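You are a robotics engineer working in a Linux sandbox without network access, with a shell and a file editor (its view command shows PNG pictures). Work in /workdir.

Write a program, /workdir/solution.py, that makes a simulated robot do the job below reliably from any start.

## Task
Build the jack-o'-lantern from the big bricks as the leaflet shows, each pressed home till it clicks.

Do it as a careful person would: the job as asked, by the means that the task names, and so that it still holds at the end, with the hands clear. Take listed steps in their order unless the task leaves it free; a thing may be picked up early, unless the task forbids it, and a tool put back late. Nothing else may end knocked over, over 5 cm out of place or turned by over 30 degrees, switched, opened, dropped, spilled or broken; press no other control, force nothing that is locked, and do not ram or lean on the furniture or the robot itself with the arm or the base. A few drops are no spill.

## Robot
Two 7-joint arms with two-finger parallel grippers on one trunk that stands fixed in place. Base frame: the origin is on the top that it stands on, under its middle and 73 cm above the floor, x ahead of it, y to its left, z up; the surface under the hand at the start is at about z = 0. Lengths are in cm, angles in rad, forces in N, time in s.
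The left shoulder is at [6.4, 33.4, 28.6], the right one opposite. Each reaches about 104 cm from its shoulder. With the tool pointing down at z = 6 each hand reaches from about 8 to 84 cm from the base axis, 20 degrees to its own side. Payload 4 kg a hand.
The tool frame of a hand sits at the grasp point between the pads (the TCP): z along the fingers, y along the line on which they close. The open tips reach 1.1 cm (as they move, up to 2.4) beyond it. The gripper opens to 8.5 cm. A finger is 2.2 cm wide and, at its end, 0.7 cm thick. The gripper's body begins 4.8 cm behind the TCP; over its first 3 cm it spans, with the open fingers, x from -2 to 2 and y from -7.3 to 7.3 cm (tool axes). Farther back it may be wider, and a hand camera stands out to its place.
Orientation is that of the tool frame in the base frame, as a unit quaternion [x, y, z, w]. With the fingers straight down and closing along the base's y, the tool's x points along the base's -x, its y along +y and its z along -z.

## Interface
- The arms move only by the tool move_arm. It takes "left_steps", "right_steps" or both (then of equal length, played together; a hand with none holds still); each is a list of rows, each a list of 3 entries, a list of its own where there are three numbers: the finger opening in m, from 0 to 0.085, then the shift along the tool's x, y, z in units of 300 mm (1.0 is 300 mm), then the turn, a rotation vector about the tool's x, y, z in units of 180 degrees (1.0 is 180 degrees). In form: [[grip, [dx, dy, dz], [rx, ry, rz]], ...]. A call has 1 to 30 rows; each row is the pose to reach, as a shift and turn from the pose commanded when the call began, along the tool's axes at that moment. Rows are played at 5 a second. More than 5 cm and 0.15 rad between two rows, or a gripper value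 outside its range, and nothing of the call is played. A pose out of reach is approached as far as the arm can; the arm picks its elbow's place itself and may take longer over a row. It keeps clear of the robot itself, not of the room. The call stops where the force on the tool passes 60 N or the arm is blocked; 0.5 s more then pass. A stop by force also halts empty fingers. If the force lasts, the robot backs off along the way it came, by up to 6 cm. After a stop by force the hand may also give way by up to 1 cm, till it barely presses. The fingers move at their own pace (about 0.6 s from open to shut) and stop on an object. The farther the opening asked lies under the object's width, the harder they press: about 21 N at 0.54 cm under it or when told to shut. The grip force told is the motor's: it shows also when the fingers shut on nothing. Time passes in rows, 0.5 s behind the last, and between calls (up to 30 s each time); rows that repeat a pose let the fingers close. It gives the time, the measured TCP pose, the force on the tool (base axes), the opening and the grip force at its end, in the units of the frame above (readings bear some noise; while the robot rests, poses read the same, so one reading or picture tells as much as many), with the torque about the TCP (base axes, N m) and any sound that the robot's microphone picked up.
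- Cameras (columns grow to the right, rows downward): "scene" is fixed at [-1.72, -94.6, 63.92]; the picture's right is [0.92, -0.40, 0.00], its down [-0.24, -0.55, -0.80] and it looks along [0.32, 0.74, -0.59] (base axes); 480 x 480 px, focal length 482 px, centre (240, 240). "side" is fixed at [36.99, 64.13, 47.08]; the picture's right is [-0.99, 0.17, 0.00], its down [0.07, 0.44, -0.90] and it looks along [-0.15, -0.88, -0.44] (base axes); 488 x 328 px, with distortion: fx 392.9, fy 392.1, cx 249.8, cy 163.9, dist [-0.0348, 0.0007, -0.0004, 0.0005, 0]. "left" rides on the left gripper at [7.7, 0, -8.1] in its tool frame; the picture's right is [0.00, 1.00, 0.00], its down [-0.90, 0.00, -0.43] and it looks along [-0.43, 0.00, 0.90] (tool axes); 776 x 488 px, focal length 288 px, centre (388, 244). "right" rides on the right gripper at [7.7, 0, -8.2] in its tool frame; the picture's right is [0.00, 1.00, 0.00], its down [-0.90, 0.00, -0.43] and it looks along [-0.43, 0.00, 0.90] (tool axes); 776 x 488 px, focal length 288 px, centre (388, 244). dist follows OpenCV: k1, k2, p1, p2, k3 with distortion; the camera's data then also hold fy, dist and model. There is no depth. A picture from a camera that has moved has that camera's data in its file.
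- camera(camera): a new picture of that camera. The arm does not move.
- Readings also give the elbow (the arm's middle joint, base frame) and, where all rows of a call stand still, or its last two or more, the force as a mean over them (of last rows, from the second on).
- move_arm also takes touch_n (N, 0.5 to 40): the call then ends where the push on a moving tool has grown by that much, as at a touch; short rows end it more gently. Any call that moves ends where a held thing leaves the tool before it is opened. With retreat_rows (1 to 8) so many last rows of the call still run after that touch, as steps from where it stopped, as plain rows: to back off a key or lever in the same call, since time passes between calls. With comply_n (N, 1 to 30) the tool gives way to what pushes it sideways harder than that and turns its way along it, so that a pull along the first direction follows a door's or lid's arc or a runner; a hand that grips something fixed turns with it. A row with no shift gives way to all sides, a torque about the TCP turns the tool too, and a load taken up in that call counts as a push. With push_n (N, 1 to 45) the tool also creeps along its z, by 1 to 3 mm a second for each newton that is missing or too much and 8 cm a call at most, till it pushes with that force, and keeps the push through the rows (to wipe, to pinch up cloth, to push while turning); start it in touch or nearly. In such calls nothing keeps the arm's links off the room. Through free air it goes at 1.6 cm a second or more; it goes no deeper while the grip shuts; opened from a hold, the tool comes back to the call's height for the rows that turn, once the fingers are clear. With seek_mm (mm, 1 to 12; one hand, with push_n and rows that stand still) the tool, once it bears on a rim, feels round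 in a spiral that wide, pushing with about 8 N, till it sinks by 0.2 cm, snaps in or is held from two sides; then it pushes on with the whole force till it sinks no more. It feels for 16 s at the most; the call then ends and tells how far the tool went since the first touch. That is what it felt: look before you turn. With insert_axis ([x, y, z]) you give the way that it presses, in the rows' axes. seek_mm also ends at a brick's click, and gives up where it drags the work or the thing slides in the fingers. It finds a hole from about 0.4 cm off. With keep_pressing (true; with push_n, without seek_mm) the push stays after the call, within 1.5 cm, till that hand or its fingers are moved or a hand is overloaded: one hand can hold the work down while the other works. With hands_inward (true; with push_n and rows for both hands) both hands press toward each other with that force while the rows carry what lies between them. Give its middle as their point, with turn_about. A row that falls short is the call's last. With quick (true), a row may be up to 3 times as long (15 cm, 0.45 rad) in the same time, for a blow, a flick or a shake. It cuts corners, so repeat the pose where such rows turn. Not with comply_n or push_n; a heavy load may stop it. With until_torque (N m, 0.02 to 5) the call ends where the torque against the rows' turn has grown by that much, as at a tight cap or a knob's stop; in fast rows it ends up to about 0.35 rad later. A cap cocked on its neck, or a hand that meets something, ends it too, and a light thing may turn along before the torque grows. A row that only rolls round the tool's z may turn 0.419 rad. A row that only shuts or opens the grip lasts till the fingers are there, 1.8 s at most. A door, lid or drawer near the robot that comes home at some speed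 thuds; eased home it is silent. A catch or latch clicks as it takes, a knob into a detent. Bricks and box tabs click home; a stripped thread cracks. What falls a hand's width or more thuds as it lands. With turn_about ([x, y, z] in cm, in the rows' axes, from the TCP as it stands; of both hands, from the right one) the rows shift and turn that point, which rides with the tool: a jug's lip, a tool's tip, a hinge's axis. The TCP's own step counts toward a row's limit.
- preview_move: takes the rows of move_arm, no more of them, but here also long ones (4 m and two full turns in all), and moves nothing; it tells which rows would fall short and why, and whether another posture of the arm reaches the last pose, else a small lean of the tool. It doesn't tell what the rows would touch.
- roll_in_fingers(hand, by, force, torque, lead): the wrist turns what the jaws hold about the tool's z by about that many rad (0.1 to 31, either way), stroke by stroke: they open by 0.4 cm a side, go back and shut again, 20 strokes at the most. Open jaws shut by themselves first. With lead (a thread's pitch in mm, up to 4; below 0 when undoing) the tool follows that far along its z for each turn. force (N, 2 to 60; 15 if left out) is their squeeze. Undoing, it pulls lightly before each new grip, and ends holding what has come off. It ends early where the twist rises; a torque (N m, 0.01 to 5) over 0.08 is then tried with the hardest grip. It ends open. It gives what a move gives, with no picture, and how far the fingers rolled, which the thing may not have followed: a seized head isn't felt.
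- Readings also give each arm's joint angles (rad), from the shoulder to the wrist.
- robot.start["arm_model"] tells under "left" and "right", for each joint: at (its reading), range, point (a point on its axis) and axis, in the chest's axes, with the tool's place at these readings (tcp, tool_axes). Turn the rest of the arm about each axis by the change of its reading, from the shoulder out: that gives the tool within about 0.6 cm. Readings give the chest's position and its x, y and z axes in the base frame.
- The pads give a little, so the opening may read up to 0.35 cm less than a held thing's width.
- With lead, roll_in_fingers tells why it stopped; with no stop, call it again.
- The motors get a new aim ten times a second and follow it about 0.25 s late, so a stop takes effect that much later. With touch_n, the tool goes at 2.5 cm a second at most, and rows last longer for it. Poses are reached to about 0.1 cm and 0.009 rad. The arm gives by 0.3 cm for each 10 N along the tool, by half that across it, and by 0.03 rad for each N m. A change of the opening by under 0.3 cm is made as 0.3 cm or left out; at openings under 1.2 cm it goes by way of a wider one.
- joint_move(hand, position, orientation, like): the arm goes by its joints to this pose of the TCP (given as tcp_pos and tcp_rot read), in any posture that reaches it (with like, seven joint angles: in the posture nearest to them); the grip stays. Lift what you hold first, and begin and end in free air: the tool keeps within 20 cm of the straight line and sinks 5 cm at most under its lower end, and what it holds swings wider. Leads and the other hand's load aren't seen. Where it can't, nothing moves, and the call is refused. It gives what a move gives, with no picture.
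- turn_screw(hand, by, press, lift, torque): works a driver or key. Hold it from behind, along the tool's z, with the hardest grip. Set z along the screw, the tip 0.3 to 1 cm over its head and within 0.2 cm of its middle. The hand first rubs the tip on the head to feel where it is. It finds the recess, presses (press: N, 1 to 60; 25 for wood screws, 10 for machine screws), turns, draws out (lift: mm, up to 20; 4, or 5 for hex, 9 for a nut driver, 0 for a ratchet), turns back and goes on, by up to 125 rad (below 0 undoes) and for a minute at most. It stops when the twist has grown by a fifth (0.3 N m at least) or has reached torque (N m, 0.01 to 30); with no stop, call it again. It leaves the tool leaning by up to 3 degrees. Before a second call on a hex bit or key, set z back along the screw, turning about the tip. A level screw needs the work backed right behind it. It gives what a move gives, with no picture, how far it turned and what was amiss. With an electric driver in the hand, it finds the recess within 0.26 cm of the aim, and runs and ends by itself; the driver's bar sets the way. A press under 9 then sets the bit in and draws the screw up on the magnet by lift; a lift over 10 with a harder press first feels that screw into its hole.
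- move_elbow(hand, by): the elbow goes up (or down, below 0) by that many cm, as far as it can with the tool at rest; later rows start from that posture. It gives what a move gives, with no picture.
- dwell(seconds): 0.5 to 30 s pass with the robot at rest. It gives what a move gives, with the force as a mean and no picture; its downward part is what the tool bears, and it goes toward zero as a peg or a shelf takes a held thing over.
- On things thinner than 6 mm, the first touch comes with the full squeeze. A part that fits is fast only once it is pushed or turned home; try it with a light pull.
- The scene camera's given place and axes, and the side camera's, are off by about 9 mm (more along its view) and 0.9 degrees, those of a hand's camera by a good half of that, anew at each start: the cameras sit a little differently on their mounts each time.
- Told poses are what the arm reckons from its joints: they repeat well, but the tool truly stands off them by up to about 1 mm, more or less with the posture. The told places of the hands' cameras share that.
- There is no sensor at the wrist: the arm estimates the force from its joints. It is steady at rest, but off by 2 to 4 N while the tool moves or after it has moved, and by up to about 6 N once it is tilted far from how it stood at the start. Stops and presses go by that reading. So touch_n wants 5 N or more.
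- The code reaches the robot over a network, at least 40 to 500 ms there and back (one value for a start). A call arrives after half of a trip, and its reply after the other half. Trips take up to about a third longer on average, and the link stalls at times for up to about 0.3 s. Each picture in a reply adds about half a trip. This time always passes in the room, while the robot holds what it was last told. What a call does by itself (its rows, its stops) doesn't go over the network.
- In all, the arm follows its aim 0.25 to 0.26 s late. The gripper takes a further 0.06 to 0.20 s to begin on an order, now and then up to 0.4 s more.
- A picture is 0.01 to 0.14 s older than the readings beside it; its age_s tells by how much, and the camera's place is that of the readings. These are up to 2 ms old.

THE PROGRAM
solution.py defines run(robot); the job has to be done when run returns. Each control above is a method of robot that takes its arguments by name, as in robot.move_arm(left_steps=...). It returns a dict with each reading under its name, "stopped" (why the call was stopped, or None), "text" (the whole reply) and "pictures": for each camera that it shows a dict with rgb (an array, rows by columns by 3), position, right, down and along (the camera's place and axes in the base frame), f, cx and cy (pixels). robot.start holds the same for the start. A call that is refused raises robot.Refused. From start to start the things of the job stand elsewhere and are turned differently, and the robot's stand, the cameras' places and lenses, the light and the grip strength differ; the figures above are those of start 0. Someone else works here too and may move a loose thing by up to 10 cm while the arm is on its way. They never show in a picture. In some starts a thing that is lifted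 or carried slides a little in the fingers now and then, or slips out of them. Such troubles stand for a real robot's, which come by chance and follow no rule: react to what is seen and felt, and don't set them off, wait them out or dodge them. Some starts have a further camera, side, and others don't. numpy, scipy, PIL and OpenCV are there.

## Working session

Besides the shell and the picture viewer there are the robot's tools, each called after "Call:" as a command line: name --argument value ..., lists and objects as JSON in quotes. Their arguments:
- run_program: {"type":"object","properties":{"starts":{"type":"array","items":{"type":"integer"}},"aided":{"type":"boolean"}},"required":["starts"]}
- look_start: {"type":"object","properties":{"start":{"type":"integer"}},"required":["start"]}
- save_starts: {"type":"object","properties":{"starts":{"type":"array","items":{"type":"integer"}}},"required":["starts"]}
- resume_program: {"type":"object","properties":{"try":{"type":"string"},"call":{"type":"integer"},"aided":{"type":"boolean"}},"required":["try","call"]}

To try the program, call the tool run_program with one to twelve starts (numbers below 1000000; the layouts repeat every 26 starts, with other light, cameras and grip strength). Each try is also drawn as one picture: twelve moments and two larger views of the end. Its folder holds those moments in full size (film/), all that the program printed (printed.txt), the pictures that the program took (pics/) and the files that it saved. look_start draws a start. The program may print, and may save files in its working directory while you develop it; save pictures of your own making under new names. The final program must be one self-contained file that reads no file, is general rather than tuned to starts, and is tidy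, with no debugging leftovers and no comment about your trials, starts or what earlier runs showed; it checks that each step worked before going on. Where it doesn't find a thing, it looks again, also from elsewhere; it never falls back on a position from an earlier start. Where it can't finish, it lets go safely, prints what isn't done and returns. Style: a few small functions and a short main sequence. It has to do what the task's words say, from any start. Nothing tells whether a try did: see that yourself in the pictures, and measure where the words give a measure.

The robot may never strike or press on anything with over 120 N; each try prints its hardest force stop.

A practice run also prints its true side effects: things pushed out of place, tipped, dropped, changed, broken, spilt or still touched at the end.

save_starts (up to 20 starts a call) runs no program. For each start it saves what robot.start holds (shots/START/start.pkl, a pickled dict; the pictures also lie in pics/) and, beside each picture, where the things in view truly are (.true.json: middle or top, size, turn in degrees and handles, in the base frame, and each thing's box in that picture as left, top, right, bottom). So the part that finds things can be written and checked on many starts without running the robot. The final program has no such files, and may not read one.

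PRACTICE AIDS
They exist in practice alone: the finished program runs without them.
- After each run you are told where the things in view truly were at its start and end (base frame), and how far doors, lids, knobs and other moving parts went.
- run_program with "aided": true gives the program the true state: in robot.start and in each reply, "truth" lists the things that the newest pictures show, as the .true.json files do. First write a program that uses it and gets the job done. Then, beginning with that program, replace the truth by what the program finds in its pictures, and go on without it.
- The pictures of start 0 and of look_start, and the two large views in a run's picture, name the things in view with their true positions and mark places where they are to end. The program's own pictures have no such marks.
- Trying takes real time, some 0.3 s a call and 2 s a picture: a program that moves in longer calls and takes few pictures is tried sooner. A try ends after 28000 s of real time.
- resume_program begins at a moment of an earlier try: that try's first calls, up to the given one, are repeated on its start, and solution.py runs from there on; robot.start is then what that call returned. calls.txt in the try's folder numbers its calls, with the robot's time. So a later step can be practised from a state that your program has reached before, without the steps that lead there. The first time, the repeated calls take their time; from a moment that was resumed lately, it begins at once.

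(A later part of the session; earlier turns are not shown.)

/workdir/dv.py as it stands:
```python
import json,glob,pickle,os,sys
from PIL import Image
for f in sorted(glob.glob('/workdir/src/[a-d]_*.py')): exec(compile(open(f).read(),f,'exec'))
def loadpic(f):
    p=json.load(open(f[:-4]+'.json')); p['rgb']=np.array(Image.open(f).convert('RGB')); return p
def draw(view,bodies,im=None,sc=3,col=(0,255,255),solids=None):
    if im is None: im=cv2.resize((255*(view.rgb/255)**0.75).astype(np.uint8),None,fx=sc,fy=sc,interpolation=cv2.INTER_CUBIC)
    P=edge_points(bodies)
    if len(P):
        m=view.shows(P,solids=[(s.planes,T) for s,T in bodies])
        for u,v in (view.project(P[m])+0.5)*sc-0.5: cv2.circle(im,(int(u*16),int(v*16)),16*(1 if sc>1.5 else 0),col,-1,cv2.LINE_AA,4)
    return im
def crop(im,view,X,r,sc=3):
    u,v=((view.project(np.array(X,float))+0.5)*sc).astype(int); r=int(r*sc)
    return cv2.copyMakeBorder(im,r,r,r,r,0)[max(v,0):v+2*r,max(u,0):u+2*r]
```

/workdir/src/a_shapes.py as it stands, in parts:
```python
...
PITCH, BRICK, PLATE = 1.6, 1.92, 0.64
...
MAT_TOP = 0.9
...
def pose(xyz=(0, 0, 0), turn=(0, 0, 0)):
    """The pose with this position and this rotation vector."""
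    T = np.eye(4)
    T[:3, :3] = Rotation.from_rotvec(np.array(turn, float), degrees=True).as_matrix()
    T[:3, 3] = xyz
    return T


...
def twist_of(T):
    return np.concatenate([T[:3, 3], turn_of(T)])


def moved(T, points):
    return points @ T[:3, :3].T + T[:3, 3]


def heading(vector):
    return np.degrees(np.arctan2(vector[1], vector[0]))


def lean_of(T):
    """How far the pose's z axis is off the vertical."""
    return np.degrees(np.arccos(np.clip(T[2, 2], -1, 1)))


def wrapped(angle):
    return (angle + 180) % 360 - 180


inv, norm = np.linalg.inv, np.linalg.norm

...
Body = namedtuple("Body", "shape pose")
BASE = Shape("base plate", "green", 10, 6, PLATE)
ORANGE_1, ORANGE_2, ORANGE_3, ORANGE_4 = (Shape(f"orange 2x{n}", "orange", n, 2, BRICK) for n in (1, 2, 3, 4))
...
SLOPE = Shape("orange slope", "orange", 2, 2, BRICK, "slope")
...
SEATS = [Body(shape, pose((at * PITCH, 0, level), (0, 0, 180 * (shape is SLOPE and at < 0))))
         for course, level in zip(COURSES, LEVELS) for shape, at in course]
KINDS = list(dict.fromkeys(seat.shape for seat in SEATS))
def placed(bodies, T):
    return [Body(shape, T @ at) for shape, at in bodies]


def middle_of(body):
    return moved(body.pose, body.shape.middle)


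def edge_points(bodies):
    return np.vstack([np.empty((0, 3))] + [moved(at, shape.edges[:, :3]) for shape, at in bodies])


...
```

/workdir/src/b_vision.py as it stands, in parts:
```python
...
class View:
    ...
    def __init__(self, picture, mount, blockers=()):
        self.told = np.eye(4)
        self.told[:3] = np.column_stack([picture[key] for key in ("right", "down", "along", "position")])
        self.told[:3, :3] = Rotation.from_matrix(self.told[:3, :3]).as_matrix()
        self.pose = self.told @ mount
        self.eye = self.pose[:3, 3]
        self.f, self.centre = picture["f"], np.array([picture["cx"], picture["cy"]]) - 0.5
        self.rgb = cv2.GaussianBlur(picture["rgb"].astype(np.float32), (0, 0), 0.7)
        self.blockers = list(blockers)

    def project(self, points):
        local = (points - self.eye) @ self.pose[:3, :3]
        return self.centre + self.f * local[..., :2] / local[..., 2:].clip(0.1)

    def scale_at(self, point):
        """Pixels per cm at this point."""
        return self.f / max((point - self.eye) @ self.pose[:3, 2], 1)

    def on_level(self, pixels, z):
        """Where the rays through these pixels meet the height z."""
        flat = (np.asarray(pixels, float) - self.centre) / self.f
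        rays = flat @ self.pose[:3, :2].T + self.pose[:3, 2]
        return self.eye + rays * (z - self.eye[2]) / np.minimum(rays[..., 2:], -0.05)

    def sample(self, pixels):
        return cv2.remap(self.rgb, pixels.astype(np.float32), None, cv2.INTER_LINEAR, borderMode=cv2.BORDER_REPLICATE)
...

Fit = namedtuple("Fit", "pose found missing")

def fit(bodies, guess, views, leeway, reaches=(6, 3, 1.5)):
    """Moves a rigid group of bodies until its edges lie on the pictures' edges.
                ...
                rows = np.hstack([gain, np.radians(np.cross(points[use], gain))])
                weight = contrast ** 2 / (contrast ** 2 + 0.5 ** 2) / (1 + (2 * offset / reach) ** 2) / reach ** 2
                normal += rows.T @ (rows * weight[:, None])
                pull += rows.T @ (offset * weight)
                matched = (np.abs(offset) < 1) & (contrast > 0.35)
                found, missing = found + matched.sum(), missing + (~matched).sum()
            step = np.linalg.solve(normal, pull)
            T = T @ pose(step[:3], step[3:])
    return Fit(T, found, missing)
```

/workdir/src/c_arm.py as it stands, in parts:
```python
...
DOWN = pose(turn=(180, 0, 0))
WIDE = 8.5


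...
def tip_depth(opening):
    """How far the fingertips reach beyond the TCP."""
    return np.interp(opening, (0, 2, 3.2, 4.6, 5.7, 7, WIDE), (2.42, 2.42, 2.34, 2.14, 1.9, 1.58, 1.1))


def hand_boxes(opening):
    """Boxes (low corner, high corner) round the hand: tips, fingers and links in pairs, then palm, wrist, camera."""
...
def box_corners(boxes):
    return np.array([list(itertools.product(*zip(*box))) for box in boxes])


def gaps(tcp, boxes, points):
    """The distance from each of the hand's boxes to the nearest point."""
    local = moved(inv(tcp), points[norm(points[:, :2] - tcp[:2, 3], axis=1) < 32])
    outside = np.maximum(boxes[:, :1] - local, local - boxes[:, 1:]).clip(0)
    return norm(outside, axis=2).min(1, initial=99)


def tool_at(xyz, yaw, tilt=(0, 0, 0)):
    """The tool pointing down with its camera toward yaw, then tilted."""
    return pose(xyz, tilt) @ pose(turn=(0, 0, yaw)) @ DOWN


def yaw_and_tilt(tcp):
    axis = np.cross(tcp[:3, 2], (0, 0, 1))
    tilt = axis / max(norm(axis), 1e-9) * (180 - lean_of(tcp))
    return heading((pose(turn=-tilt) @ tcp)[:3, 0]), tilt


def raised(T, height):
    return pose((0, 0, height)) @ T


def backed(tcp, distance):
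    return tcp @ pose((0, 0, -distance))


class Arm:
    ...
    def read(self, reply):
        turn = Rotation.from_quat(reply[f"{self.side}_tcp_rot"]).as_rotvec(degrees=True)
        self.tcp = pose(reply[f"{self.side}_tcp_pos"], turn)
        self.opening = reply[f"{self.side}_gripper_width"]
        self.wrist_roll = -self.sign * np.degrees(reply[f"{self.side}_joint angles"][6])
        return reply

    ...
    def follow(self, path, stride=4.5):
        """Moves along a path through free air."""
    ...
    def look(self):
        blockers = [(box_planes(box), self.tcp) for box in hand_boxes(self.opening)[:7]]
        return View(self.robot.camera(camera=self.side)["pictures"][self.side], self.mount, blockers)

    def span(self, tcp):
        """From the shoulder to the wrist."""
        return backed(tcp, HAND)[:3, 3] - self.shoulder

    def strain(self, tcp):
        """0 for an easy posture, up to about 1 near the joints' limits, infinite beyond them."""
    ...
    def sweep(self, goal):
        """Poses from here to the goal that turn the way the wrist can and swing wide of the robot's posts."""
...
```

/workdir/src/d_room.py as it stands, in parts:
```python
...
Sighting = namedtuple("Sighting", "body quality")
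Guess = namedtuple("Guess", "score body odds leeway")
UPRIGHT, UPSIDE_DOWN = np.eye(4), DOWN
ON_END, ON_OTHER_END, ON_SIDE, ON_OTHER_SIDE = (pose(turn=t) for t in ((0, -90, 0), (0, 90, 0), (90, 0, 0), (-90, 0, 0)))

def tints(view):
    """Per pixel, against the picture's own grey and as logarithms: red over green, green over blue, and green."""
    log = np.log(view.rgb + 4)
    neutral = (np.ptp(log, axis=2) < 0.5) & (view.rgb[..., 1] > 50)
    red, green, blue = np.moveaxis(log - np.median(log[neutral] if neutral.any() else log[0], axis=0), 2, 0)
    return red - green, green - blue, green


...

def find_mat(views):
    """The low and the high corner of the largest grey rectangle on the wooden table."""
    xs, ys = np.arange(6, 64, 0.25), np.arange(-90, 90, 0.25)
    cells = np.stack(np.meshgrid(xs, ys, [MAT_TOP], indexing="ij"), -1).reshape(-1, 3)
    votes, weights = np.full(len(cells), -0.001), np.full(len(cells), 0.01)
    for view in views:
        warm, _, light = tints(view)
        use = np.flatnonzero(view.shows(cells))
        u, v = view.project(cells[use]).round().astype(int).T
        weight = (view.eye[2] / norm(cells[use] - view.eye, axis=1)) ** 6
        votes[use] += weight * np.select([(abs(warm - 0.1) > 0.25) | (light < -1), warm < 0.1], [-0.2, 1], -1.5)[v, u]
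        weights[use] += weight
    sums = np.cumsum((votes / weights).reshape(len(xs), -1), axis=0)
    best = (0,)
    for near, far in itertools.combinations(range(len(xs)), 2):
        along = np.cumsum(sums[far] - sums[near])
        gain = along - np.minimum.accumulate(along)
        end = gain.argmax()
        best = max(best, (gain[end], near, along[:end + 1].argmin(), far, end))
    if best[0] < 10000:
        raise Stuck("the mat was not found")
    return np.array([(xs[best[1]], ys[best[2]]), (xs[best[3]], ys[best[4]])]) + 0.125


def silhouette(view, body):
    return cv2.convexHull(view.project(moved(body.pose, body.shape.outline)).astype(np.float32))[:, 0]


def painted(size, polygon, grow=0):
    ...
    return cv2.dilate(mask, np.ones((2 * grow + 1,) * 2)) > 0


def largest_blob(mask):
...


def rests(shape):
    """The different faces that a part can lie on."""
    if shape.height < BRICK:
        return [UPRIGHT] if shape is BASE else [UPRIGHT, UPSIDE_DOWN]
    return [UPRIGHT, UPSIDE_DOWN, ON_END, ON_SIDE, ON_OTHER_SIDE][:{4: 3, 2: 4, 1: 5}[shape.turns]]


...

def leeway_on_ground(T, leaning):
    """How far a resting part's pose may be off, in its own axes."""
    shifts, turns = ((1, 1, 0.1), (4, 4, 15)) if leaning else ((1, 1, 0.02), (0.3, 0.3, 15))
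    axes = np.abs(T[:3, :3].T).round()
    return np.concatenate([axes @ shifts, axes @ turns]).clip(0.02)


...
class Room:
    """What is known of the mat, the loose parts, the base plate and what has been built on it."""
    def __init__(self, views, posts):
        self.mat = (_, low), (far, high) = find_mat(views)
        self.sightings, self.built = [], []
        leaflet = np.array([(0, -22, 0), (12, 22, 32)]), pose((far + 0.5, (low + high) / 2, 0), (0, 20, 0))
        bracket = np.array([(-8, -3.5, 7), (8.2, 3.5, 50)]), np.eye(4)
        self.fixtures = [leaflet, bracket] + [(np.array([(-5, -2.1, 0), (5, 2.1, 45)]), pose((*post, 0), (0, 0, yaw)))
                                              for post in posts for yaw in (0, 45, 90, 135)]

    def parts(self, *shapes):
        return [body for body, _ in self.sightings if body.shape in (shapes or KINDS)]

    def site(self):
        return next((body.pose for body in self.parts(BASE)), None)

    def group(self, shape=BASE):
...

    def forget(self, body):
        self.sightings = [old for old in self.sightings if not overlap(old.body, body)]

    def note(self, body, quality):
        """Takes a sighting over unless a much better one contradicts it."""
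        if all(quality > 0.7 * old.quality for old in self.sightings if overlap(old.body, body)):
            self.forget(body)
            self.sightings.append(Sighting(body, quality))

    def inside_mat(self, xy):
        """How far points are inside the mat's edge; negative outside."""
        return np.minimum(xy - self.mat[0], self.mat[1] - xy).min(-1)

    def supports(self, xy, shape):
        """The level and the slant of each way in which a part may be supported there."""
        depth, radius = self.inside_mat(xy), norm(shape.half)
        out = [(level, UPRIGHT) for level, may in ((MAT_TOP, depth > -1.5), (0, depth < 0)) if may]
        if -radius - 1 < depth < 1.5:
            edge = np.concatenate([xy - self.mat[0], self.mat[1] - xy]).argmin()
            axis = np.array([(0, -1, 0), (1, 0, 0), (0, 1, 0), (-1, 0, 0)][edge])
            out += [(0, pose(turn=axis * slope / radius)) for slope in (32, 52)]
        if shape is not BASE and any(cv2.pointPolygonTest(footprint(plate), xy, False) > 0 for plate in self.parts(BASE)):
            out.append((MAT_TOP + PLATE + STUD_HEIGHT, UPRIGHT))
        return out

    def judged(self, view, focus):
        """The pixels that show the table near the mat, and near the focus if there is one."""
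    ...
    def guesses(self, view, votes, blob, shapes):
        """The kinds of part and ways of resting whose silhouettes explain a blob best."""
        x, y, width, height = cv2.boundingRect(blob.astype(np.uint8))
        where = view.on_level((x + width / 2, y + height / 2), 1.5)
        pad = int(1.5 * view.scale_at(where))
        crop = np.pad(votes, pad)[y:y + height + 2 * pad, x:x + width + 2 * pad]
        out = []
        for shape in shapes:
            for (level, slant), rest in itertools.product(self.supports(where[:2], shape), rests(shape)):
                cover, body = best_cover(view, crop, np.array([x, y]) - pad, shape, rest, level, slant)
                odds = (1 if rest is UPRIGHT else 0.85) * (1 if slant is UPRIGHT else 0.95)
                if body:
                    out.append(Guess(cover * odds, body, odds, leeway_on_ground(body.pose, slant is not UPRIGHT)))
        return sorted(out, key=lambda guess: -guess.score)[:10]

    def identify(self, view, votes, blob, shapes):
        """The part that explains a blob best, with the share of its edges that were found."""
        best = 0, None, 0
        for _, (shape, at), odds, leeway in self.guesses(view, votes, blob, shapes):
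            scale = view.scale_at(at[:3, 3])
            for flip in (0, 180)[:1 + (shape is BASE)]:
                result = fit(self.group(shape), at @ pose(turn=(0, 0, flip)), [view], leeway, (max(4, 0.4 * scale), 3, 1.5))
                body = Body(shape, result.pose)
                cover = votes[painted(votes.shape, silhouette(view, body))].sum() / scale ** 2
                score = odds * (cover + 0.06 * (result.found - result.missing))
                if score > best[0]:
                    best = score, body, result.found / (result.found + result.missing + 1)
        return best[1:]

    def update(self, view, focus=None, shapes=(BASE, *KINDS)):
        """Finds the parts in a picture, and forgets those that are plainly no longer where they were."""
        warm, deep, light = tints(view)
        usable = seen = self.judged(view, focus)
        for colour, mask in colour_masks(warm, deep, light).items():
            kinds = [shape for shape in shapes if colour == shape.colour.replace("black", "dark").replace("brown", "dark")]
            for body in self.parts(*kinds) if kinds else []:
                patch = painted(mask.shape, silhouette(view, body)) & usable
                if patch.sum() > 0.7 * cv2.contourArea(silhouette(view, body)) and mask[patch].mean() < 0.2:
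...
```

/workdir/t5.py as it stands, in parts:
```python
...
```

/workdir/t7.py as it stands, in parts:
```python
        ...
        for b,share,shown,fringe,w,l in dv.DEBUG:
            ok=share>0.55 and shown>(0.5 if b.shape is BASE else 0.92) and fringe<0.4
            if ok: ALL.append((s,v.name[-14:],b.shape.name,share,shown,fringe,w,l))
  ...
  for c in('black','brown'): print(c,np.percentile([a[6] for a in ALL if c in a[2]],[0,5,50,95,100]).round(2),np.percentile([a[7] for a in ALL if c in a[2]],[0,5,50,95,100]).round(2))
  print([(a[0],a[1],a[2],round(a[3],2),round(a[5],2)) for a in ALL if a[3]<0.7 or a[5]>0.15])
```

View /workdir/tmp/a.png

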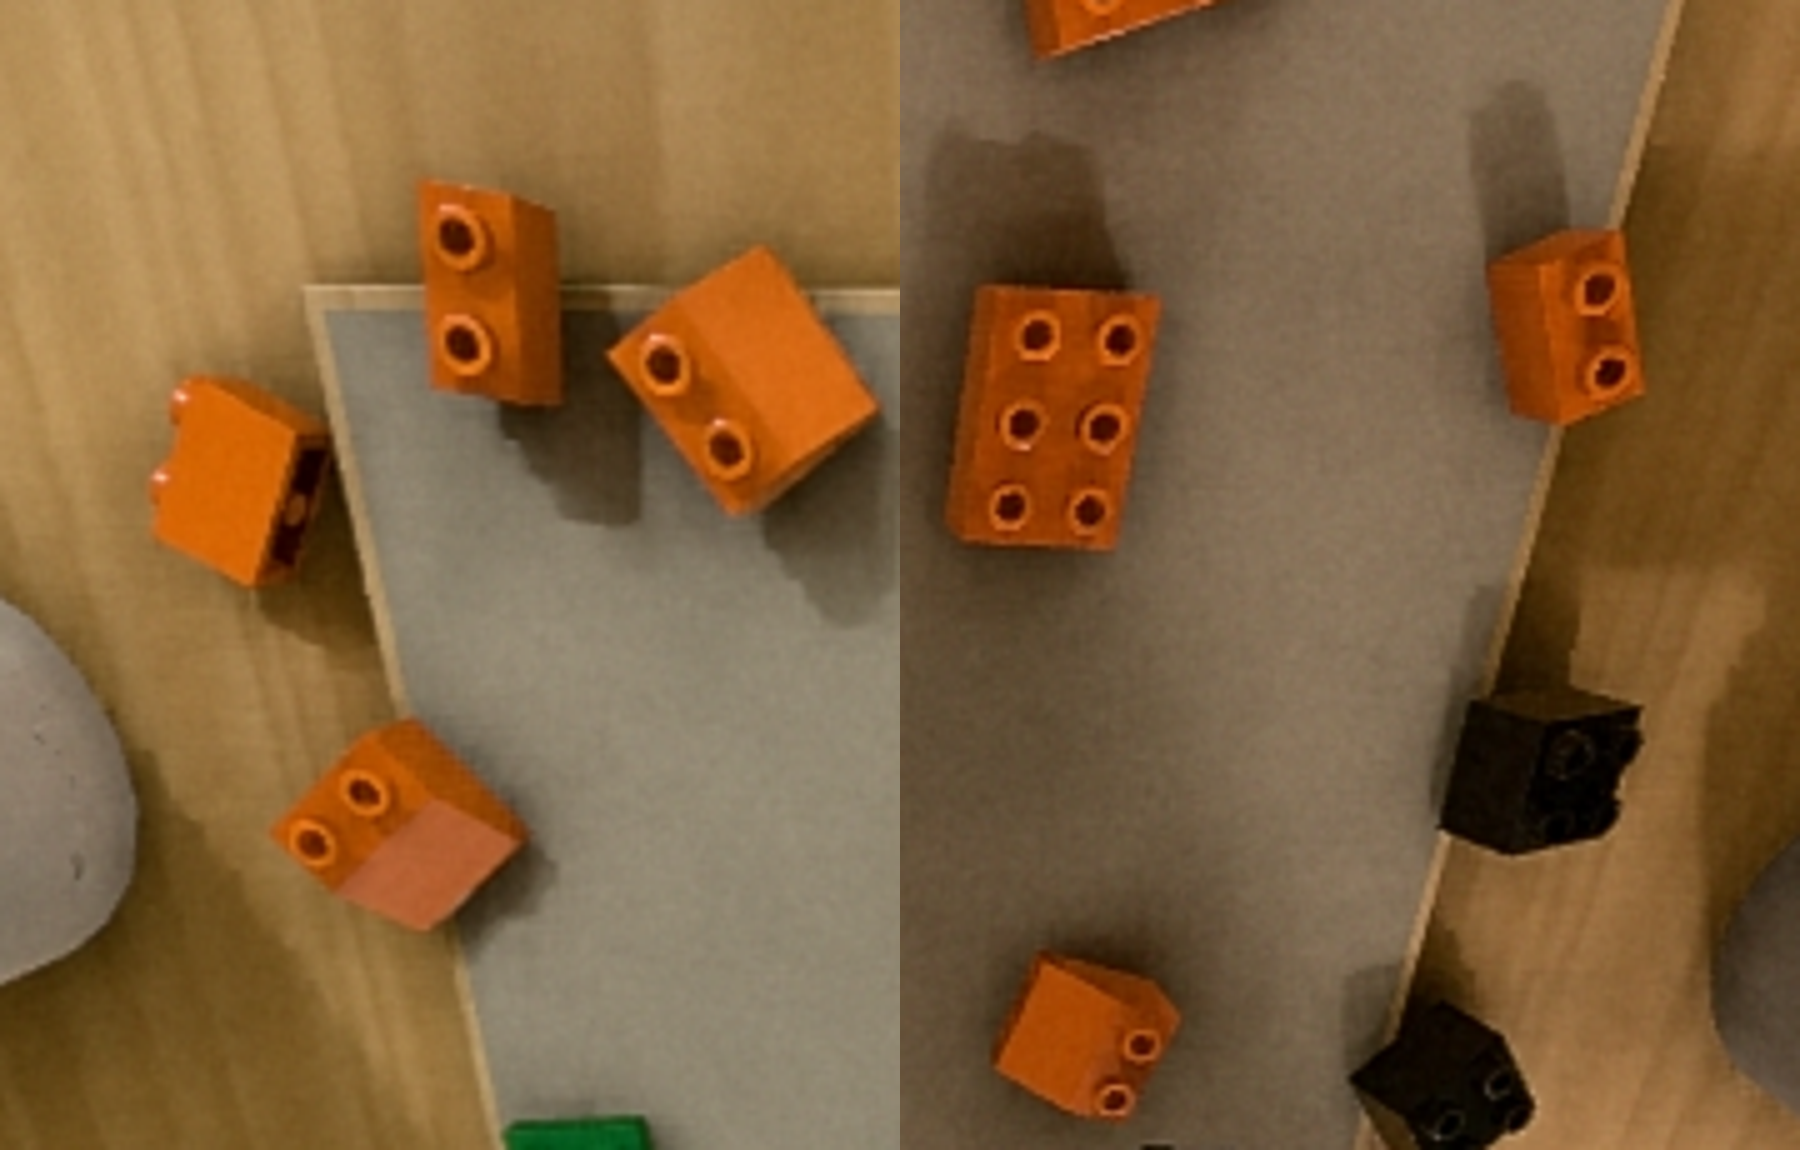

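```bash
cd /workdir && python - <<'E'
s=open('/workdir/src/d_room.py').read()
a=s.index('    def update(self, view')
s=s[:a]+'''    def sight(self, view, mask, usable, kinds):
        """Explains the blobs of one colour, largest first: yields each part with the quality of its sighting."""
        seen = usable.copy()
        while (mask & usable).any():
            blob = largest_blob(mask & usable)
            if blob.sum() < 2.5 * (view.f / view.eye[2]) ** 2:
                return
            colour = "brown" if np.median(view.warm[blob]) > 0.33 else "black"
            shapes = [shape for shape in kinds if shape.colour == colour] or kinds
            body, share = self.identify(view, (usable * (2 * mask - 1)).astype(np.float32), blob, shapes)
            if body:
                outline = silhouette(view, body)
                wider = outline + 0.35 * (outline - outline.mean(0))
                patch, surround = painted(mask.shape, outline, 2), painted(mask.shape, wider)
                shown = min(1, (surround & seen).sum() / cv2.contourArea(wider))
                fringe = (mask & usable & surround & ~patch).sum() / (1 + (surround & ~patch).sum())
                if DEBUG is not None: DEBUG.append((body,share,shown,fringe,np.median(view.warm[blob]),np.median(view.light[blob]))) #dbg
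                if share > 0.5 and shown > (0.5 if body.shape is BASE else 0.92) and fringe < 0.4:
                    yield body, view.scale_at(body.pose[:3, 3]) * share * shown ** 4
                if fringe < 0.4 and (patch & blob).any():
                    blob = patch
                    usable &= ~(patch & (body.shape is not BASE))
            mask = mask & ~blob

    def update(self, view, focus=None, shapes=(BASE, *KINDS)):
        """Finds the parts in a picture, and forgets those that are plainly no longer where they were."""
        usable = self.judged(view, focus)
        for colours, mask in view.colour_masks().items():
            kinds = [shape for shape in shapes if shape.colour in colours]
            if not kinds:
                continue
            for body in self.parts(*kinds):
                patch = painted(mask.shape, silhouette(view, body)) & usable
                if patch.sum() > 0.7 * cv2.contourArea(silhouette(view, body)) and mask[patch].mean() < 0.15:
                    self.forget(body)
            for body, quality in self.sight(view, mask, usable, kinds):
                self.note(body, quality)
            for body in self.structure()[1:]:
                usable &= ~painted(mask.shape, silhouette(view, body), 4)


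def camera_mount(views, plates):
    """How the camera truly sits on the hand, from the base plate as fitted in pictures from different sides."""
    corners = BASE.outline[:8]
    level = MAT_TOP if np.median([lean_of(plate) for plate in plates]) < 2.5 else 0

    def errors(x):
        mount, true = pose(x[:3], x[3:6]), moved(plates[0] @ pose(x[6:9], x[9:]), corners)
        offsets = [view.project(moved(view.pose @ inv(view.told @ mount), true)) - view.project(moved(plate, corners))
                   for view, plate in zip(views, plates)]
        return np.concatenate([np.ravel(offsets), x[:6] / 0.5, [(true[:, 2].min() - level) / 0.02]])

    solution = least_squares(errors, np.zeros(12), loss="soft_l1", f_scale=2)
    print('mount', solution.x[:6].round(2), len(views), 'rms', solution.fun[:-7].std().round(2), 'level', solution.fun[-1].round(1)) #dbg
    return pose(solution.x[:3], solution.x[3:6])
DEBUG=None #dbg
'''
a=s.index('def tints(view)'); b=s.index('def find_mat')
s=s[:a]+s[b:]
s=s.replace("        warm, _, light = tints(view)\n","        warm, light = view.warm, view.light\n")
s=s.replace('''    def forget(self''','''    def structure(self):
        return [] if self.site() is None else placed(self.group(), self.site())

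    def forget(self''')
s=s.replace('''    if shape.height < BRICK:
        return [UPRIGHT] if shape is BASE else [UPRIGHT, UPSIDE_DOWN]
''','''    if shape is BASE:
        return [UPRIGHT]
''')
s=s.replace('''def leeway_on_ground(T, leaning):
    """How far a resting part's pose may be off, in its own axes."""
    shifts, turns = ((1, 1, 0.1), (4, 4, 15)) if leaning else ((1, 1, 0.02), (0.3, 0.3, 15))
    axes = np.abs(T[:3, :3].T).round()
    return np.concatenate([axes @ shifts, axes @ turns]).clip(0.02)
''','''def leeway_on_ground(body, leaning):
    """How far a resting part's pose may be off, in its own axes."""
    height, tilt = (0.5, 3) if body.shape is BASE else (0.12, 4) if leaning else (0.05, 0.3)
    axes = np.abs(body.pose[:3, :3].T).round()
    return np.concatenate([axes @ (1, 1, height), axes @ (tilt, tilt, 15)]).clip(0.05)
''').replace("leeway_on_ground(body.pose,","leeway_on_ground(body,")
open('/workdir/src/d_room.py','w').write(s)
s=open('/workdir/src/b_vision.py').read()
s=s.replace('''        self.blockers = list(blockers)
''','''        self.blockers = list(blockers)

        # Against the picture's own grey and as logarithms: red over green, green over blue, and green.
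        log = np.log(self.rgb + 4)
        neutral = (np.ptp(log, axis=2) < 0.5) & (self.rgb[..., 1] > 50)
        red, green, blue = np.moveaxis(log - np.median(log[neutral] if neutral.any() else log[0], axis=0), 2, 0)
        self.warm, self.deep, self.light = red - green, green - blue, green

    def colour_masks(self):
        warm, red = self.warm, self.warm + self.light
        masks = {("green",): warm < -0.35,
                 ("orange",): (warm > 0.45) & (red > -0.3),
                 ("yellow",): (warm > 0.1) & (warm < 0.45) & (self.deep > 1.1) & (red > -0.5),
                 ("black", "brown"): (warm > -0.35) & np.where(warm > 0.35, red < -0.3, self.light < -1.15)}
        return {colours: cv2.morphologyEx(mask.astype(np.uint8), cv2.MORPH_OPEN, np.ones((3, 3))) > 0
                for colours, mask in masks.items()}
''')
open('/workdir/src/b_vision.py','w').write(s)
s=open('t7.py').read()
s=s.replace("    ims=[]\n","""    for side in ('left','right'):
        W=[];P=[]
        for v in V:
            if side in v.name:
                for b,q in room.sight(v,v.colour_masks()[('green',)],room.judged(v,None),[BASE]): W.append(v);P.append(b.pose)
        if W:
            M=camera_mount(W,P)
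            for v in V:
                if side in v.name: v.pose=v.told@M; v.eye=v.pose[:3,3]
    room=Room(S,posts)
    ims=[]
""").replace("share>0.55","share>0.5").replace("if a[3]<0.7 or a[5]>0.15","if a[3]<0.6 or a[5]>0.15").replace("(a[0],a[1],a[2],round(a[3],2),round(a[5],2))","f'{a[0]} {a[1]} {a[2]} {a[3]:.2f} {a[5]:.2f}'")
open('t7.py','w').write(s)
E
(python t7.py 0 3 8 13 > tmp/o1.txt 2>&1 &  python t7.py 14 15 20 22 > tmp/o2.txt 2>&1; wait); cat tmp/o1.txt tmp/o2.txt | sed 's/np.float64//g' | grep -v '^$'
```

```text
== 0 [ 18.125 -69.375  51.125  21.625]
mount [-0.56  0.33 -0.6   0.32 -0.88 -0.33] 3 rms 57.64 level -0.1
green 2x3 plate  [16.   8.7  0.7] yaw 154 lean 12 q8.1 
orange 2x1       [18.4 -1.5  1. ] yaw 136 lean 0 q7.5 ('orange one-by-two brick', [3.2, 1.6, 2.3], (0.2), 46.0, 0)
yellow 2x2       [35.5 34.8  1.4] yaw 89 lean 180 q5.0 
diff Counter({'yellow 2x2': 1}) Counter()
== 3 [ 14.125 -71.625  46.625  16.625]
mount [ 1.000e-02  4.800e-01 -2.830e+00  9.500e-01 -3.300e-01  1.349e+01] 2 rms 67.31 level -0.1
base plate       [ 20.8 -35.8   1.3] yaw 77 lean 5 q0.5 
brown tile       [56.1  4.   1.6] yaw -51 lean 90 q4.9 
orange 2x3       [ 41.5 -60.9   2.5] yaw 127 lean 90 q8.8 ('orange two-by-three brick', [4.8, 3.2, 2.3], (2.0), -40.0, 0)
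orange 2x4       [33.9 14.9  1.4] yaw 44 lean 5 q6.7 ('orange two-by-four brick', [6.4, 3.2, 2.3], (0.7), 44.0, 0)
orange slope     [  8.2 -10.2   1. ] yaw -168 lean 0 q5.0 
orange slope     [48.   5.7  1.5] yaw 127 lean 6 q9.3 
diff Counter({'orange slope': 2, 'orange 2x4': 1, 'orange 2x3': 1, 'brown tile': 1}) Counter({'orange 2x2': 2, 'black 2x2': 2, 'yellow 2x2': 1, 'orange 2x1': 1, 'brown 2x2': 1})
== 8 [ 18.625 -49.625  51.625  41.875]
mount [ 0.    0.04 -0.08 -0.04 -0.02 -0.01] 1 rms 0.02 level -0.0
mount [ 2.000e-02  5.600e-01 -1.914e+01  4.239e+01  2.800e-01 -1.400e-01] 2 rms 75.8 level -0.1
brown 2x2        [13.2 -9.6  0.9] yaw 50 lean 0 q10.7 
green 2x3 plate  [ 46.7 -10.7   2.5] yaw 91 lean 90 q4.2 
orange 2x1       [ 44.5 -50.    2.5] yaw -80 lean 90 q4.9 
orange slope     [ 23.5 -24.5   2.5] yaw -58 lean 90 q3.6 
diff Counter() Counter({'orange 2x3': 4, 'orange 2x2': 3, 'black 2x2': 2, 'black 2x4': 1, 'yellow 2x2': 1, 'orange 2x1': 1, 'orange 2x4': 1, 'orange slope': 1, 'brown tile': 1})
== 13 [ 13.375 -44.125  46.625  47.875]
mount [ 0.    0.19 -0.43 -0.19 -0.08 -0.04] 1 rms 0.07 level -0.0
mount [-46.01   0.65  -0.71 -16.33  52.01   0.72] 2 rms 48.65 level -0.1
brown 2x2        [12.1  3.7  1.3] yaw -1 lean 22 q10.3 
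orange 2x1       [11.  43.5  1.3] yaw 99 lean 21 q9.5 ('orange one-by-two brick', [3.2, 1.6, 2.3], (1.0), 10.0, 23)
orange 2x1       [11.4 13.   0.8] yaw 58 lean 90 q6.8 ('orange one-by-two brick', [3.2, 1.6, 2.3], (0.8), -73.0, 90)
orange 2x4       [ 43.7 -28.6   2.3] yaw 56 lean 180 q3.7 
orange slope     [67.3 40.5  1.4] yaw 90 lean 180 q3.7 
diff Counter({'orange 2x1': 1, 'orange 2x4': 1}) Counter({'orange 2x3': 4, 'orange 2x2': 2, 'black 2x2': 1, 'brown tile': 1})
black [0.12 0.13 0.18 0.27 0.29] [-2.43 -2.4  -2.17 -1.89 -1.86]
brown [0.34 0.39 0.48 0.51 0.52] [-2.07 -1.65 -1.24 -0.9  -0.9 ]
['0 s/009_left.png yellow 2x2 0.68 0.21', '0 s/023_left.png orange slope 0.57 0.00', '0 s/023_left.png orange 2x1 0.52 0.00', '0 /030_right.png orange 2x1 0.55 0.00', '0 /030_right.png black 2x2 0.55 0.09', '3 s/012_left.png orange slope 0.53 0.00', '3 s/015_left.png green 2x3 plate 0.58 0.00', '3 s/015_left.png orange slope 0.51 0.01', '3 s/015_left.png orange slope 0.57 0.15', '3 s/015_left.png orange 2x2 0.51 0.08', '3 s/015_left.png orange 2x1 0.52 0.00', '3 s/015_left.png black 2x4 0.55 0.00', '3 s/024_left.png black 2x2 0.53 0.01', '3 /029_right.png base plate 0.52 0.01', '3 /034_right.png orange 2x3 0.54 0.08', '3 /034_right.png orange 2x3 0.51 0.07', '3 /038_right.png orange slope 0.51 0.37', '3 /038_right.png orange 2x3 0.55 0.22', '3 /038_right.png orange 2x3 0.56 0.03', '3 /043_right.png orange 2x2 0.53 0.11', '8 s/013_left.png orange 2x1 0.59 0.00', '8 /035_right.png orange slope 0.73 0.22', '8 /035_right.png orange slope 0.54 0.14', '8 /035_right.png orange 2x1 0.54 0.02', '8 /035_right.png brown tile 0.55 0.00', '8 /037_right.png green 2x3 plate 0.52 0.18', '8 /037_right.png green 2x3 plate 0.53 0.16', '8 /037_right.png green 2x3 plate 0.60 0.05', '8 /037_right.png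 green 2x3 plate 0.57 0.27', '8 /037_right.png green 2x3 plate 0.56 0.00', '8 /037_right.png orange slope 0.50 0.02', '8 /037_right.png orange slope 0.55 0.00', '8 /037_right.png orange 2x1 0.55 0.12', '8 /037_right.png orange 2x3 0.57 0.00', '8 /037_right.png orange 2x1 0.51 0.00', '8 /040_right.png green 2x3 plate 0.52 0.12', '8 /040_right.png orange 2x4 0.54 0.10', '8 /040_right.png orange slope 0.57 0.00', '8 /040_right.png orange 2x1 0.52 0.00', '8 /040_right.png orange 2x1 0.55 0.00', '8 /040_right.png orange slope 0.51 0.08', '8 /044_right.png orange 2x1 0.57 0.06', '8 /054_right.png green 2x3 plate 0.53 0.20', '13 s/010_left.png orange slope 0.59 0.27', '13 s/015_left.png orange 2x1 0.54 0.00', '13 s/015_left.png orange 2x1 0.59 0.18', '13 /037_right.png orange 2x4 0.58 0.11']
== 14 [ 12.625 -24.375  46.375  66.875]
mount [ 0.   -0.1   0.2  -0.03  0.09  0.04] 1 rms 0.02 level 0.0
base plate       [11.4 15.7  1.1] yaw 91 lean 8 q5.4 ('green base plate', [16.0, 9.6, 1.1], (0.5), -88.0, 8)
brown 2x2        [2.2 8.6 1. ] yaw 64 lean 0 q7.9 
orange 2x3       [11.6 -9.   1.3] yaw 171 lean 15 q10.2 ('orange two-by-three brick', [4.8, 3.2, 2.3], (0.1), 171.0, 15)
diff Counter({'orange 2x3': 1}) Counter()
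== 15 [ 18.875 -39.625  51.875  51.875]
mount [-0.26  0.03 -0.39  0.42  0.12 -0.18] 3 rms 0.21 level -0.0
mount [-0.32  0.41 -0.64 -0.34  0.09 -0.2 ] 3 rms 0.11 level -0.1
black 2x2        [16.8 22.1  1.6] yaw 40 lean 18 q7.2 ('black two-by-two brick', [3.2, 3.2, 2.3], (0.2), -139.0, 16)
orange 2x1       [16.7 34.9  1.4] yaw 87 lean 20 q8.4 ('orange one-by-two brick', [3.2, 1.6, 2.3], (0.1), 177.0, 21)
orange 2x2       [ 17.2 -21.7   1.5] yaw 52 lean 20 q7.2 ('orange two-by-two brick', [3.2, 3.2, 2.3], (0.2), -43.0, 20)
diff Counter() Counter()
== 20 [ 18.375 -49.375  51.375  42.625]
mount [-0.11 -0.05 -0.39 -0.12  0.03  0.06] 3 rms 0.4 level -0.0
base plate       [ 15.6 -16.9   0.9] yaw -104 lean 6 q4.5 ('green base plate', [16.0, 9.6, 1.1], (0.2), -104.0, 6)
green 2x3 plate  [16.7 20.   0.9] yaw 76 lean 20 q10.1 
diff Counter({'orange 2x2': 1}) Counter({'orange 2x3': 1})
== 22 [ 16.375 -50.625  48.875  41.875]
mount [ 0.   -0.13  0.28  0.06  0.04  0.02] 1 rms 0.1 level 0.0
mount [ 0.    0.21 -0.45 -0.35  0.    0.  ] 1 rms 0.14 level -0.0
orange 2x1       [14.5 38.9  0.8] yaw 10 lean 90 q7.4 ('orange one-by-two brick', [3.2, 1.6, 2.3], (0.5), -120.0, 90)
orange 2x3       [ 16.  -32.1   1. ] yaw 63 lean 0 q7.5 ('orange two-by-three brick', [4.8, 3.2, 2.3], (1.2), -118.0, 0)
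orange slope     [16. 32.  1.] yaw -51 lean 0 q7.7 ('orange two-by-two sloped brick', [3.2, 3.2, 2.3], (1.1), -52.0, 0)
diff Counter({'orange slope': 1}) Counter({'orange 2x1': 1, 'green 2x3 plate': 1})
black [0.07 0.09 0.18 0.25 0.27] [-2.51 -2.45 -2.16 -1.87 -1.78]
brown [0.37 0.39 0.48 0.52 0.53] [-1.52 -1.44 -1.14 -0.87 -0.82]
[]
```

```bash
cd /workdir && python - <<'E'
s=open('/workdir/src/d_room.py').read()
s=s.replace('''            for flip in (0, 180)[:1 + (shape is BASE)]:
                result = fit(self.group(shape), at @ pose(turn=(0, 0, flip)), [view], leeway, (max(4, 0.4 * scale), 3, 1.5))
                body = Body(shape, result.pose)
                cover = votes[painted(votes.shape, silhouette(view, body))].sum() / scale ** 2
                score = odds * (cover + 0.06 * (result.found - result.missing))
                if score > best[0]:
                    best = score, body, result.found / (result.found + result.missing + 1)
''','''            if shape is BASE and at[:3, 0] @ self.bearing < 0:
                at = at @ HALF_TURN
            result = fit(self.group(shape), at, [view], leeway, (max(4, 0.4 * scale), 3, 1.5))
            body = Body(shape, result.pose)
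            cover = votes[painted(votes.shape, silhouette(view, body))].sum() / scale ** 2
            score = odds * (cover + 0.06 * (result.found - result.missing))
            if score > best[0]:
                best = score, body, result.share
''')
s=s.replace('''        self.sightings, self.built = [], []
''','''        self.sightings, self.built = [], []
        self.bearing = np.array([0, -1, 0])
''')
s=s.replace('''            self.sightings.append(Sighting(body, quality))
''','''            self.sightings.append(Sighting(body, quality))
            if body.shape is BASE:
                self.bearing = body.pose[:3, 0]
''')
s=s.replace('''                                              for post in posts for yaw in (0, 45, 90, 135)]
''','''                                              for post in posts for yaw in (0, 45, 90, 135)]
        self.leaflet = moved(leaflet[1], lattice([0], np.arange(-22, 23), np.arange(30)))
        rings = [(*(post + 5 * np.array([np.cos(t), np.sin(t)])), z)
                 for post in posts for t in np.arange(24) * np.pi / 12 for z in range(45)]
        self.posts = np.vstack([rings, lattice([8.2], np.arange(-3, 4), np.arange(7, 13))])
''')
s=s.replace("cells = np.stack(np.meshgrid(xs, ys, [MAT_TOP], indexing=\"ij\"), -1).reshape(-1, 3)","cells = lattice(xs, ys, [MAT_TOP])")
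s=s.replace('''    def supports(self''','''    def above_ground(self, points):
        return points[..., 2] - np.where(self.inside_mat(points[..., :2]) > -0.25, MAT_TOP, 0)

    def supports(self''')
s=s.replace("UPRIGHT, UPSIDE_DOWN = np.eye(4), DOWN","UPRIGHT, UPSIDE_DOWN, HALF_TURN = np.eye(4), DOWN, pose(turn=(0, 0, 180))")
open('/workdir/src/d_room.py','w').write(s)
s=open('/workdir/src/a_shapes.py').read()
s=s.replace('''inv, norm =''','''def lattice(*axes):
    return np.stack(np.meshgrid(*axes, indexing="ij"), -1).reshape(-1, len(axes))


inv, norm =''')
open('/workdir/src/a_shapes.py','w').write(s)
s=open('/workdir/src/b_vision.py').read()
s=s.replace('Fit = namedtuple("Fit", "pose found missing")','Fit = namedtuple("Fit", "pose found missing share")').replace("return Fit(T, found, missing)","return Fit(T, found, missing, found / (found + missing + 1))")
open('/workdir/src/b_vision.py','w').write(s)
E
cat > src/e_plan.py <<'E'


# ---------------------------------------------------------------- planning

Plan = namedtuple("Plan", "cost arm part tcp width goal")
Obstacles = namedtuple("Obstacles", "loose solid")


def obstacles(room, apart=None):
    """Points on the loose parts, which may be brushed, and on everything that may not."""
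    loose = [body for body in room.parts() if body is not apart]
    return Obstacles(edge_points(loose), np.vstack([edge_points(room.structure()), room.leaflet, room.posts]))


def pose_cost(arm, room, tcp, openings, things):
    """How awkward it is to come in to this pose along the tool's axis; infinite if it can't be done."""
    cost = max(arm.strain(tcp), arm.strain(backed(tcp, APPROACH)))
    for opening in openings if cost < np.inf else ():
        boxes = hand_boxes(opening)
        corners = moved(tcp, box_corners(boxes))
        loose = gaps(tcp, boxes, things.loose)
        solid = np.minimum(gaps(tcp, boxes, things.solid), gaps(backed(tcp, APPROACH), boxes, things.solid))
        if (room.above_ground(corners).min(1) < MARGINS / 2).any() or (solid < MARGINS).any() or (loose < 0.05).any():
            return np.inf
        off_end = np.maximum(room.mat[0, 1] - corners[..., 1], corners[..., 1] - room.mat[1, 1])[corners[..., 2] < 13]
        cost += (0.6 - loose).clip(0).max() * 2 + (2 - solid[2:]).clip(0).max() / 4 + off_end.max(initial=3) / 10 - 0.3
    return cost


def travel_cost(arm, tcp):
    away = twist_of(inv(arm.tcp) @ tcp)
    return norm(away[:3]) / 150 + norm(away[3:]) / 600 + 0.15 * min(1, norm(away[:3]) / 10 + norm(away[3:]) / 30)


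def building_holds(seat):
    """Tool poses, in the part's frame, that leave the fingers clear of the neighbours and press over the support."""
    shape, outward = seat.shape, np.sign(seat.pose[0, 3] * seat.pose[0, 0])
    overhanging = shape is ORANGE_2 and outward
    best = 0.45 * outward * (shape is ORANGE_1) - 0.45 * outward * overhanging - 0.3 * (shape is SLOPE)
    slides = [0, -0.8, 0.8] if shape.half[0] > 2 else [0]
    height = (0.65 if shape.height == BRICK else 0.1) + tip_depth(2 * shape.half[1])
    return [(abs(slide), tool_at((best + slide, 0, height), yaw)) for slide in slides for yaw in (0, 180)]


def building_plans(arms, room, seat, parts):
    """The ways to take one of these parts straight from where it lies to its seat."""
    at_seat = Obstacles(edge_points(room.parts()), np.vstack([room.leaflet, room.posts]))
    width = 2 * seat.shape.half[1]
    for part in parts:
        things = obstacles(room, part)
        for arm, (cost, hold) in itertools.product(arms, building_holds(seat)) if lean_of(part.pose) < 30 else ():
            goal = room.site() @ seat.pose @ hold
            cost += pose_cost(arm, room, goal, [width + SPARE], at_seat)
            for turn in np.arange(0, 360, 360 / seat.shape.turns) if cost < np.inf else ():
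                tcp = part.pose @ pose(turn=(0, 0, turn)) @ hold
                total = cost + pose_cost(arm, room, tcp, [width + SPARE, width], things) + travel_cost(arm, tcp)
                if total < np.inf:
                    yield Plan(total, arm, Body(part.shape, tcp @ inv(hold)), tcp, width, goal)


def viewpoints(arm, room, point, distances):
    """Tool poses from which the camera has the point in the open part of its picture."""
    things = obstacles(room)
    for yaw, pitch, roll, distance in itertools.product(range(0, 360, 30), (0, -20, 20, -40), (0, -20, 20), distances):
        tcp = tool_at(point, yaw) @ pose(turn=(roll, pitch, 0)) @ pose((-3.5, 0, -distance))
        if arm.strain(tcp) < 0.6 and gaps(tcp, hand_boxes(WIDE), np.vstack(things)).min() > 3:
            eye = moved(tcp, np.array([7.7, 0, -8]))
            if eye[2] - point[2] > 0.75 * norm(eye - point):
                yield tcp


def most_different(poses, first, count):
    chosen = [first]
    for _ in range(min(count, len(poses))):
        chosen.append(max(poses, key=lambda T: min(norm(twist_of(inv(other) @ T) * (2, 2, 2, 1, 1, 0.5)) for other in chosen)))
    return chosen[1:]


def route(arm, room, goal):
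    """A path to the goal that is raised wherever the hand, or what it holds, would come near anything."""
    things, boxes = obstacles(room), arm.boxes()
    points = np.vstack([things.loose, edge_points(room.structure()), room.leaflet])

    def lift_for(tcp):
        for lift in np.arange(0, 30):
            at = raised(tcp, lift)
            if gaps(at, boxes, points).min() > 1.5 and moved(at, box_corners(boxes))[..., 2].min() > MAT_TOP + 1.5:
                return lift
        return 0

    path = arm.sweep(goal)
    lifts = [lift_for(tcp) for tcp in path]
    lifts = [max(lifts[max(0, k - 1):k + 2]) for k in range(len(path))]
    return [raised(tcp, lift) for tcp, lift in zip(path, lifts)] + [goal]
E
cat > src/f_job.py <<'E'


# ---------------------------------------------------------------- the job

class Job:
    def __init__(self, robot):
        self.arms = [Arm(robot, side) for side in ("left", "right")]
        self.room = None

    def move(self, arm, goal):
        arm.follow(route(arm, self.room, goal) if self.room else arm.sweep(goal))

    def park(self, arm):
        goal = tool_at((20, 68 * arm.sign, 28), 60 * arm.sign)
        if norm(arm.tcp[:3, 3] - goal[:3, 3]) > 3:
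            self.move(arm, goal)

    def go(self, arm, goal):
        """Takes one hand to a pose, with the other one out of its way."""
        self.park(self.arms[arm.side == "left"])
        self.move(arm, goal)

    def overview(self):
        views = []
        for arm in self.arms:
            arm.grip = WIDE
            for y in (62, 44, 26, 8):
                self.go(arm, tool_at((32, y * arm.sign, 24), 90 * arm.sign))
                views.append(arm.look())
        return views

    def calibrate(self, arm):
        room, views, plates = self.room, [], []
        places = list(viewpoints(arm, room, room.site()[:3, 3], (13, 20)))
        for tcp in sorted(most_different(places, arm.tcp, 6), key=lambda T: wrapped(yaw_and_tilt(T)[0] - heading(arm.span(T)))):
            self.go(arm, tcp)
            view = arm.look()
            for plate, _ in room.sight(view, view.colour_masks()["green",], room.judged(view, None), [BASE]):
                views.append(view)
                plates.append(plate.pose)
        if len(views) >= 3:
            arm.mount = camera_mount(views, plates)

    def get_ready(self):
        for arm in self.arms:
            arm.follow([raised(arm.tcp, 34 - arm.tcp[2, 3])])
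            arm.follow(arm.sweep(tool_at((26, 60 * arm.sign, 34), 60 * arm.sign)))
        views = self.overview()
        self.room = Room(views, self.arms[0].posts)
        for view in views:
            self.room.update(view, shapes=[BASE])
        for arm in self.arms[::-1]:
            self.calibrate(arm)
        for view, arm in zip(views, np.repeat(self.arms, len(views) // 2)):
            view.remount(arm.mount)
        self.room = Room(views, self.arms[0].posts)
        for view in views:
            self.room.update(view)
E
python - <<'E'
s=open('/workdir/src/b_vision.py').read()
s=s.replace('''        self.pose = self.told @ mount
        self.eye = self.pose[:3, 3]
''','''        self.remount(mount)
''').replace('''    def colour_masks''','''    def remount(self, mount):
        self.pose = self.told @ mount
        self.eye = self.pose[:3, 3]

    def colour_masks''')
open('/workdir/src/b_vision.py','w').write(s)
s=open('/workdir/src/c_arm.py').read()
s=s.replace("WIDE = 8.5\n","WIDE, SPARE, APPROACH = 8.5, 1.1, 5.5\nMARGINS = np.array([0.1, 0.1, 0.2, 0.2, 0.5, 0.5, 0.5, 0.8, 0.8])\n")
open('/workdir/src/c_arm.py','w').write(s)
E
sed -i 's/\[a-d\]_/[a-f]_/' dv.py
cat > exp.py <<'E'


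def run(robot):
    job = Job(robot)
    job.get_ready()
    room = job.room
    from collections import Counter
    have, want = Counter(b.shape.name for b in room.parts()), Counter(b.shape.name for b in SEATS)
    print('extra', dict(have - want), 'missing', dict(want - have))
    import pickle
    pickle.dump([a.mount for a in job.arms], open('mounts.pkl', 'wb'))
    log = []
    for part in sorted(room.parts(), key=lambda b: b.pose[1, 3]):
        seat = next(s for s in SEATS if s.shape is part.shape)
        plans = sorted(building_plans(job.arms, room, seat, [part]), key=lambda p: p.cost)
        if not plans:
            print('noplan', part.shape.name, middle_of(part).round(1), round(lean_of(part.pose)), end='; ')
            continue
        p = plans[0]
        p.arm.grip = p.width + SPARE
        try:
            job.go(p.arm, backed(p.tcp, APPROACH))
            p.arm.look()
            log.append((p.arm.side, p.arm.tcp, p.arm.opening, part.shape.name, part.pose))
        except Blocked as e:
            print(part.shape.name, middle_of(part).round(1), e)
    pickle.dump(log, open('looks.pkl', 'wb'))
E
cat src/[a-f]_*.py exp.py > solution.py; python -c "import solution"
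```

```text
(no output)
```

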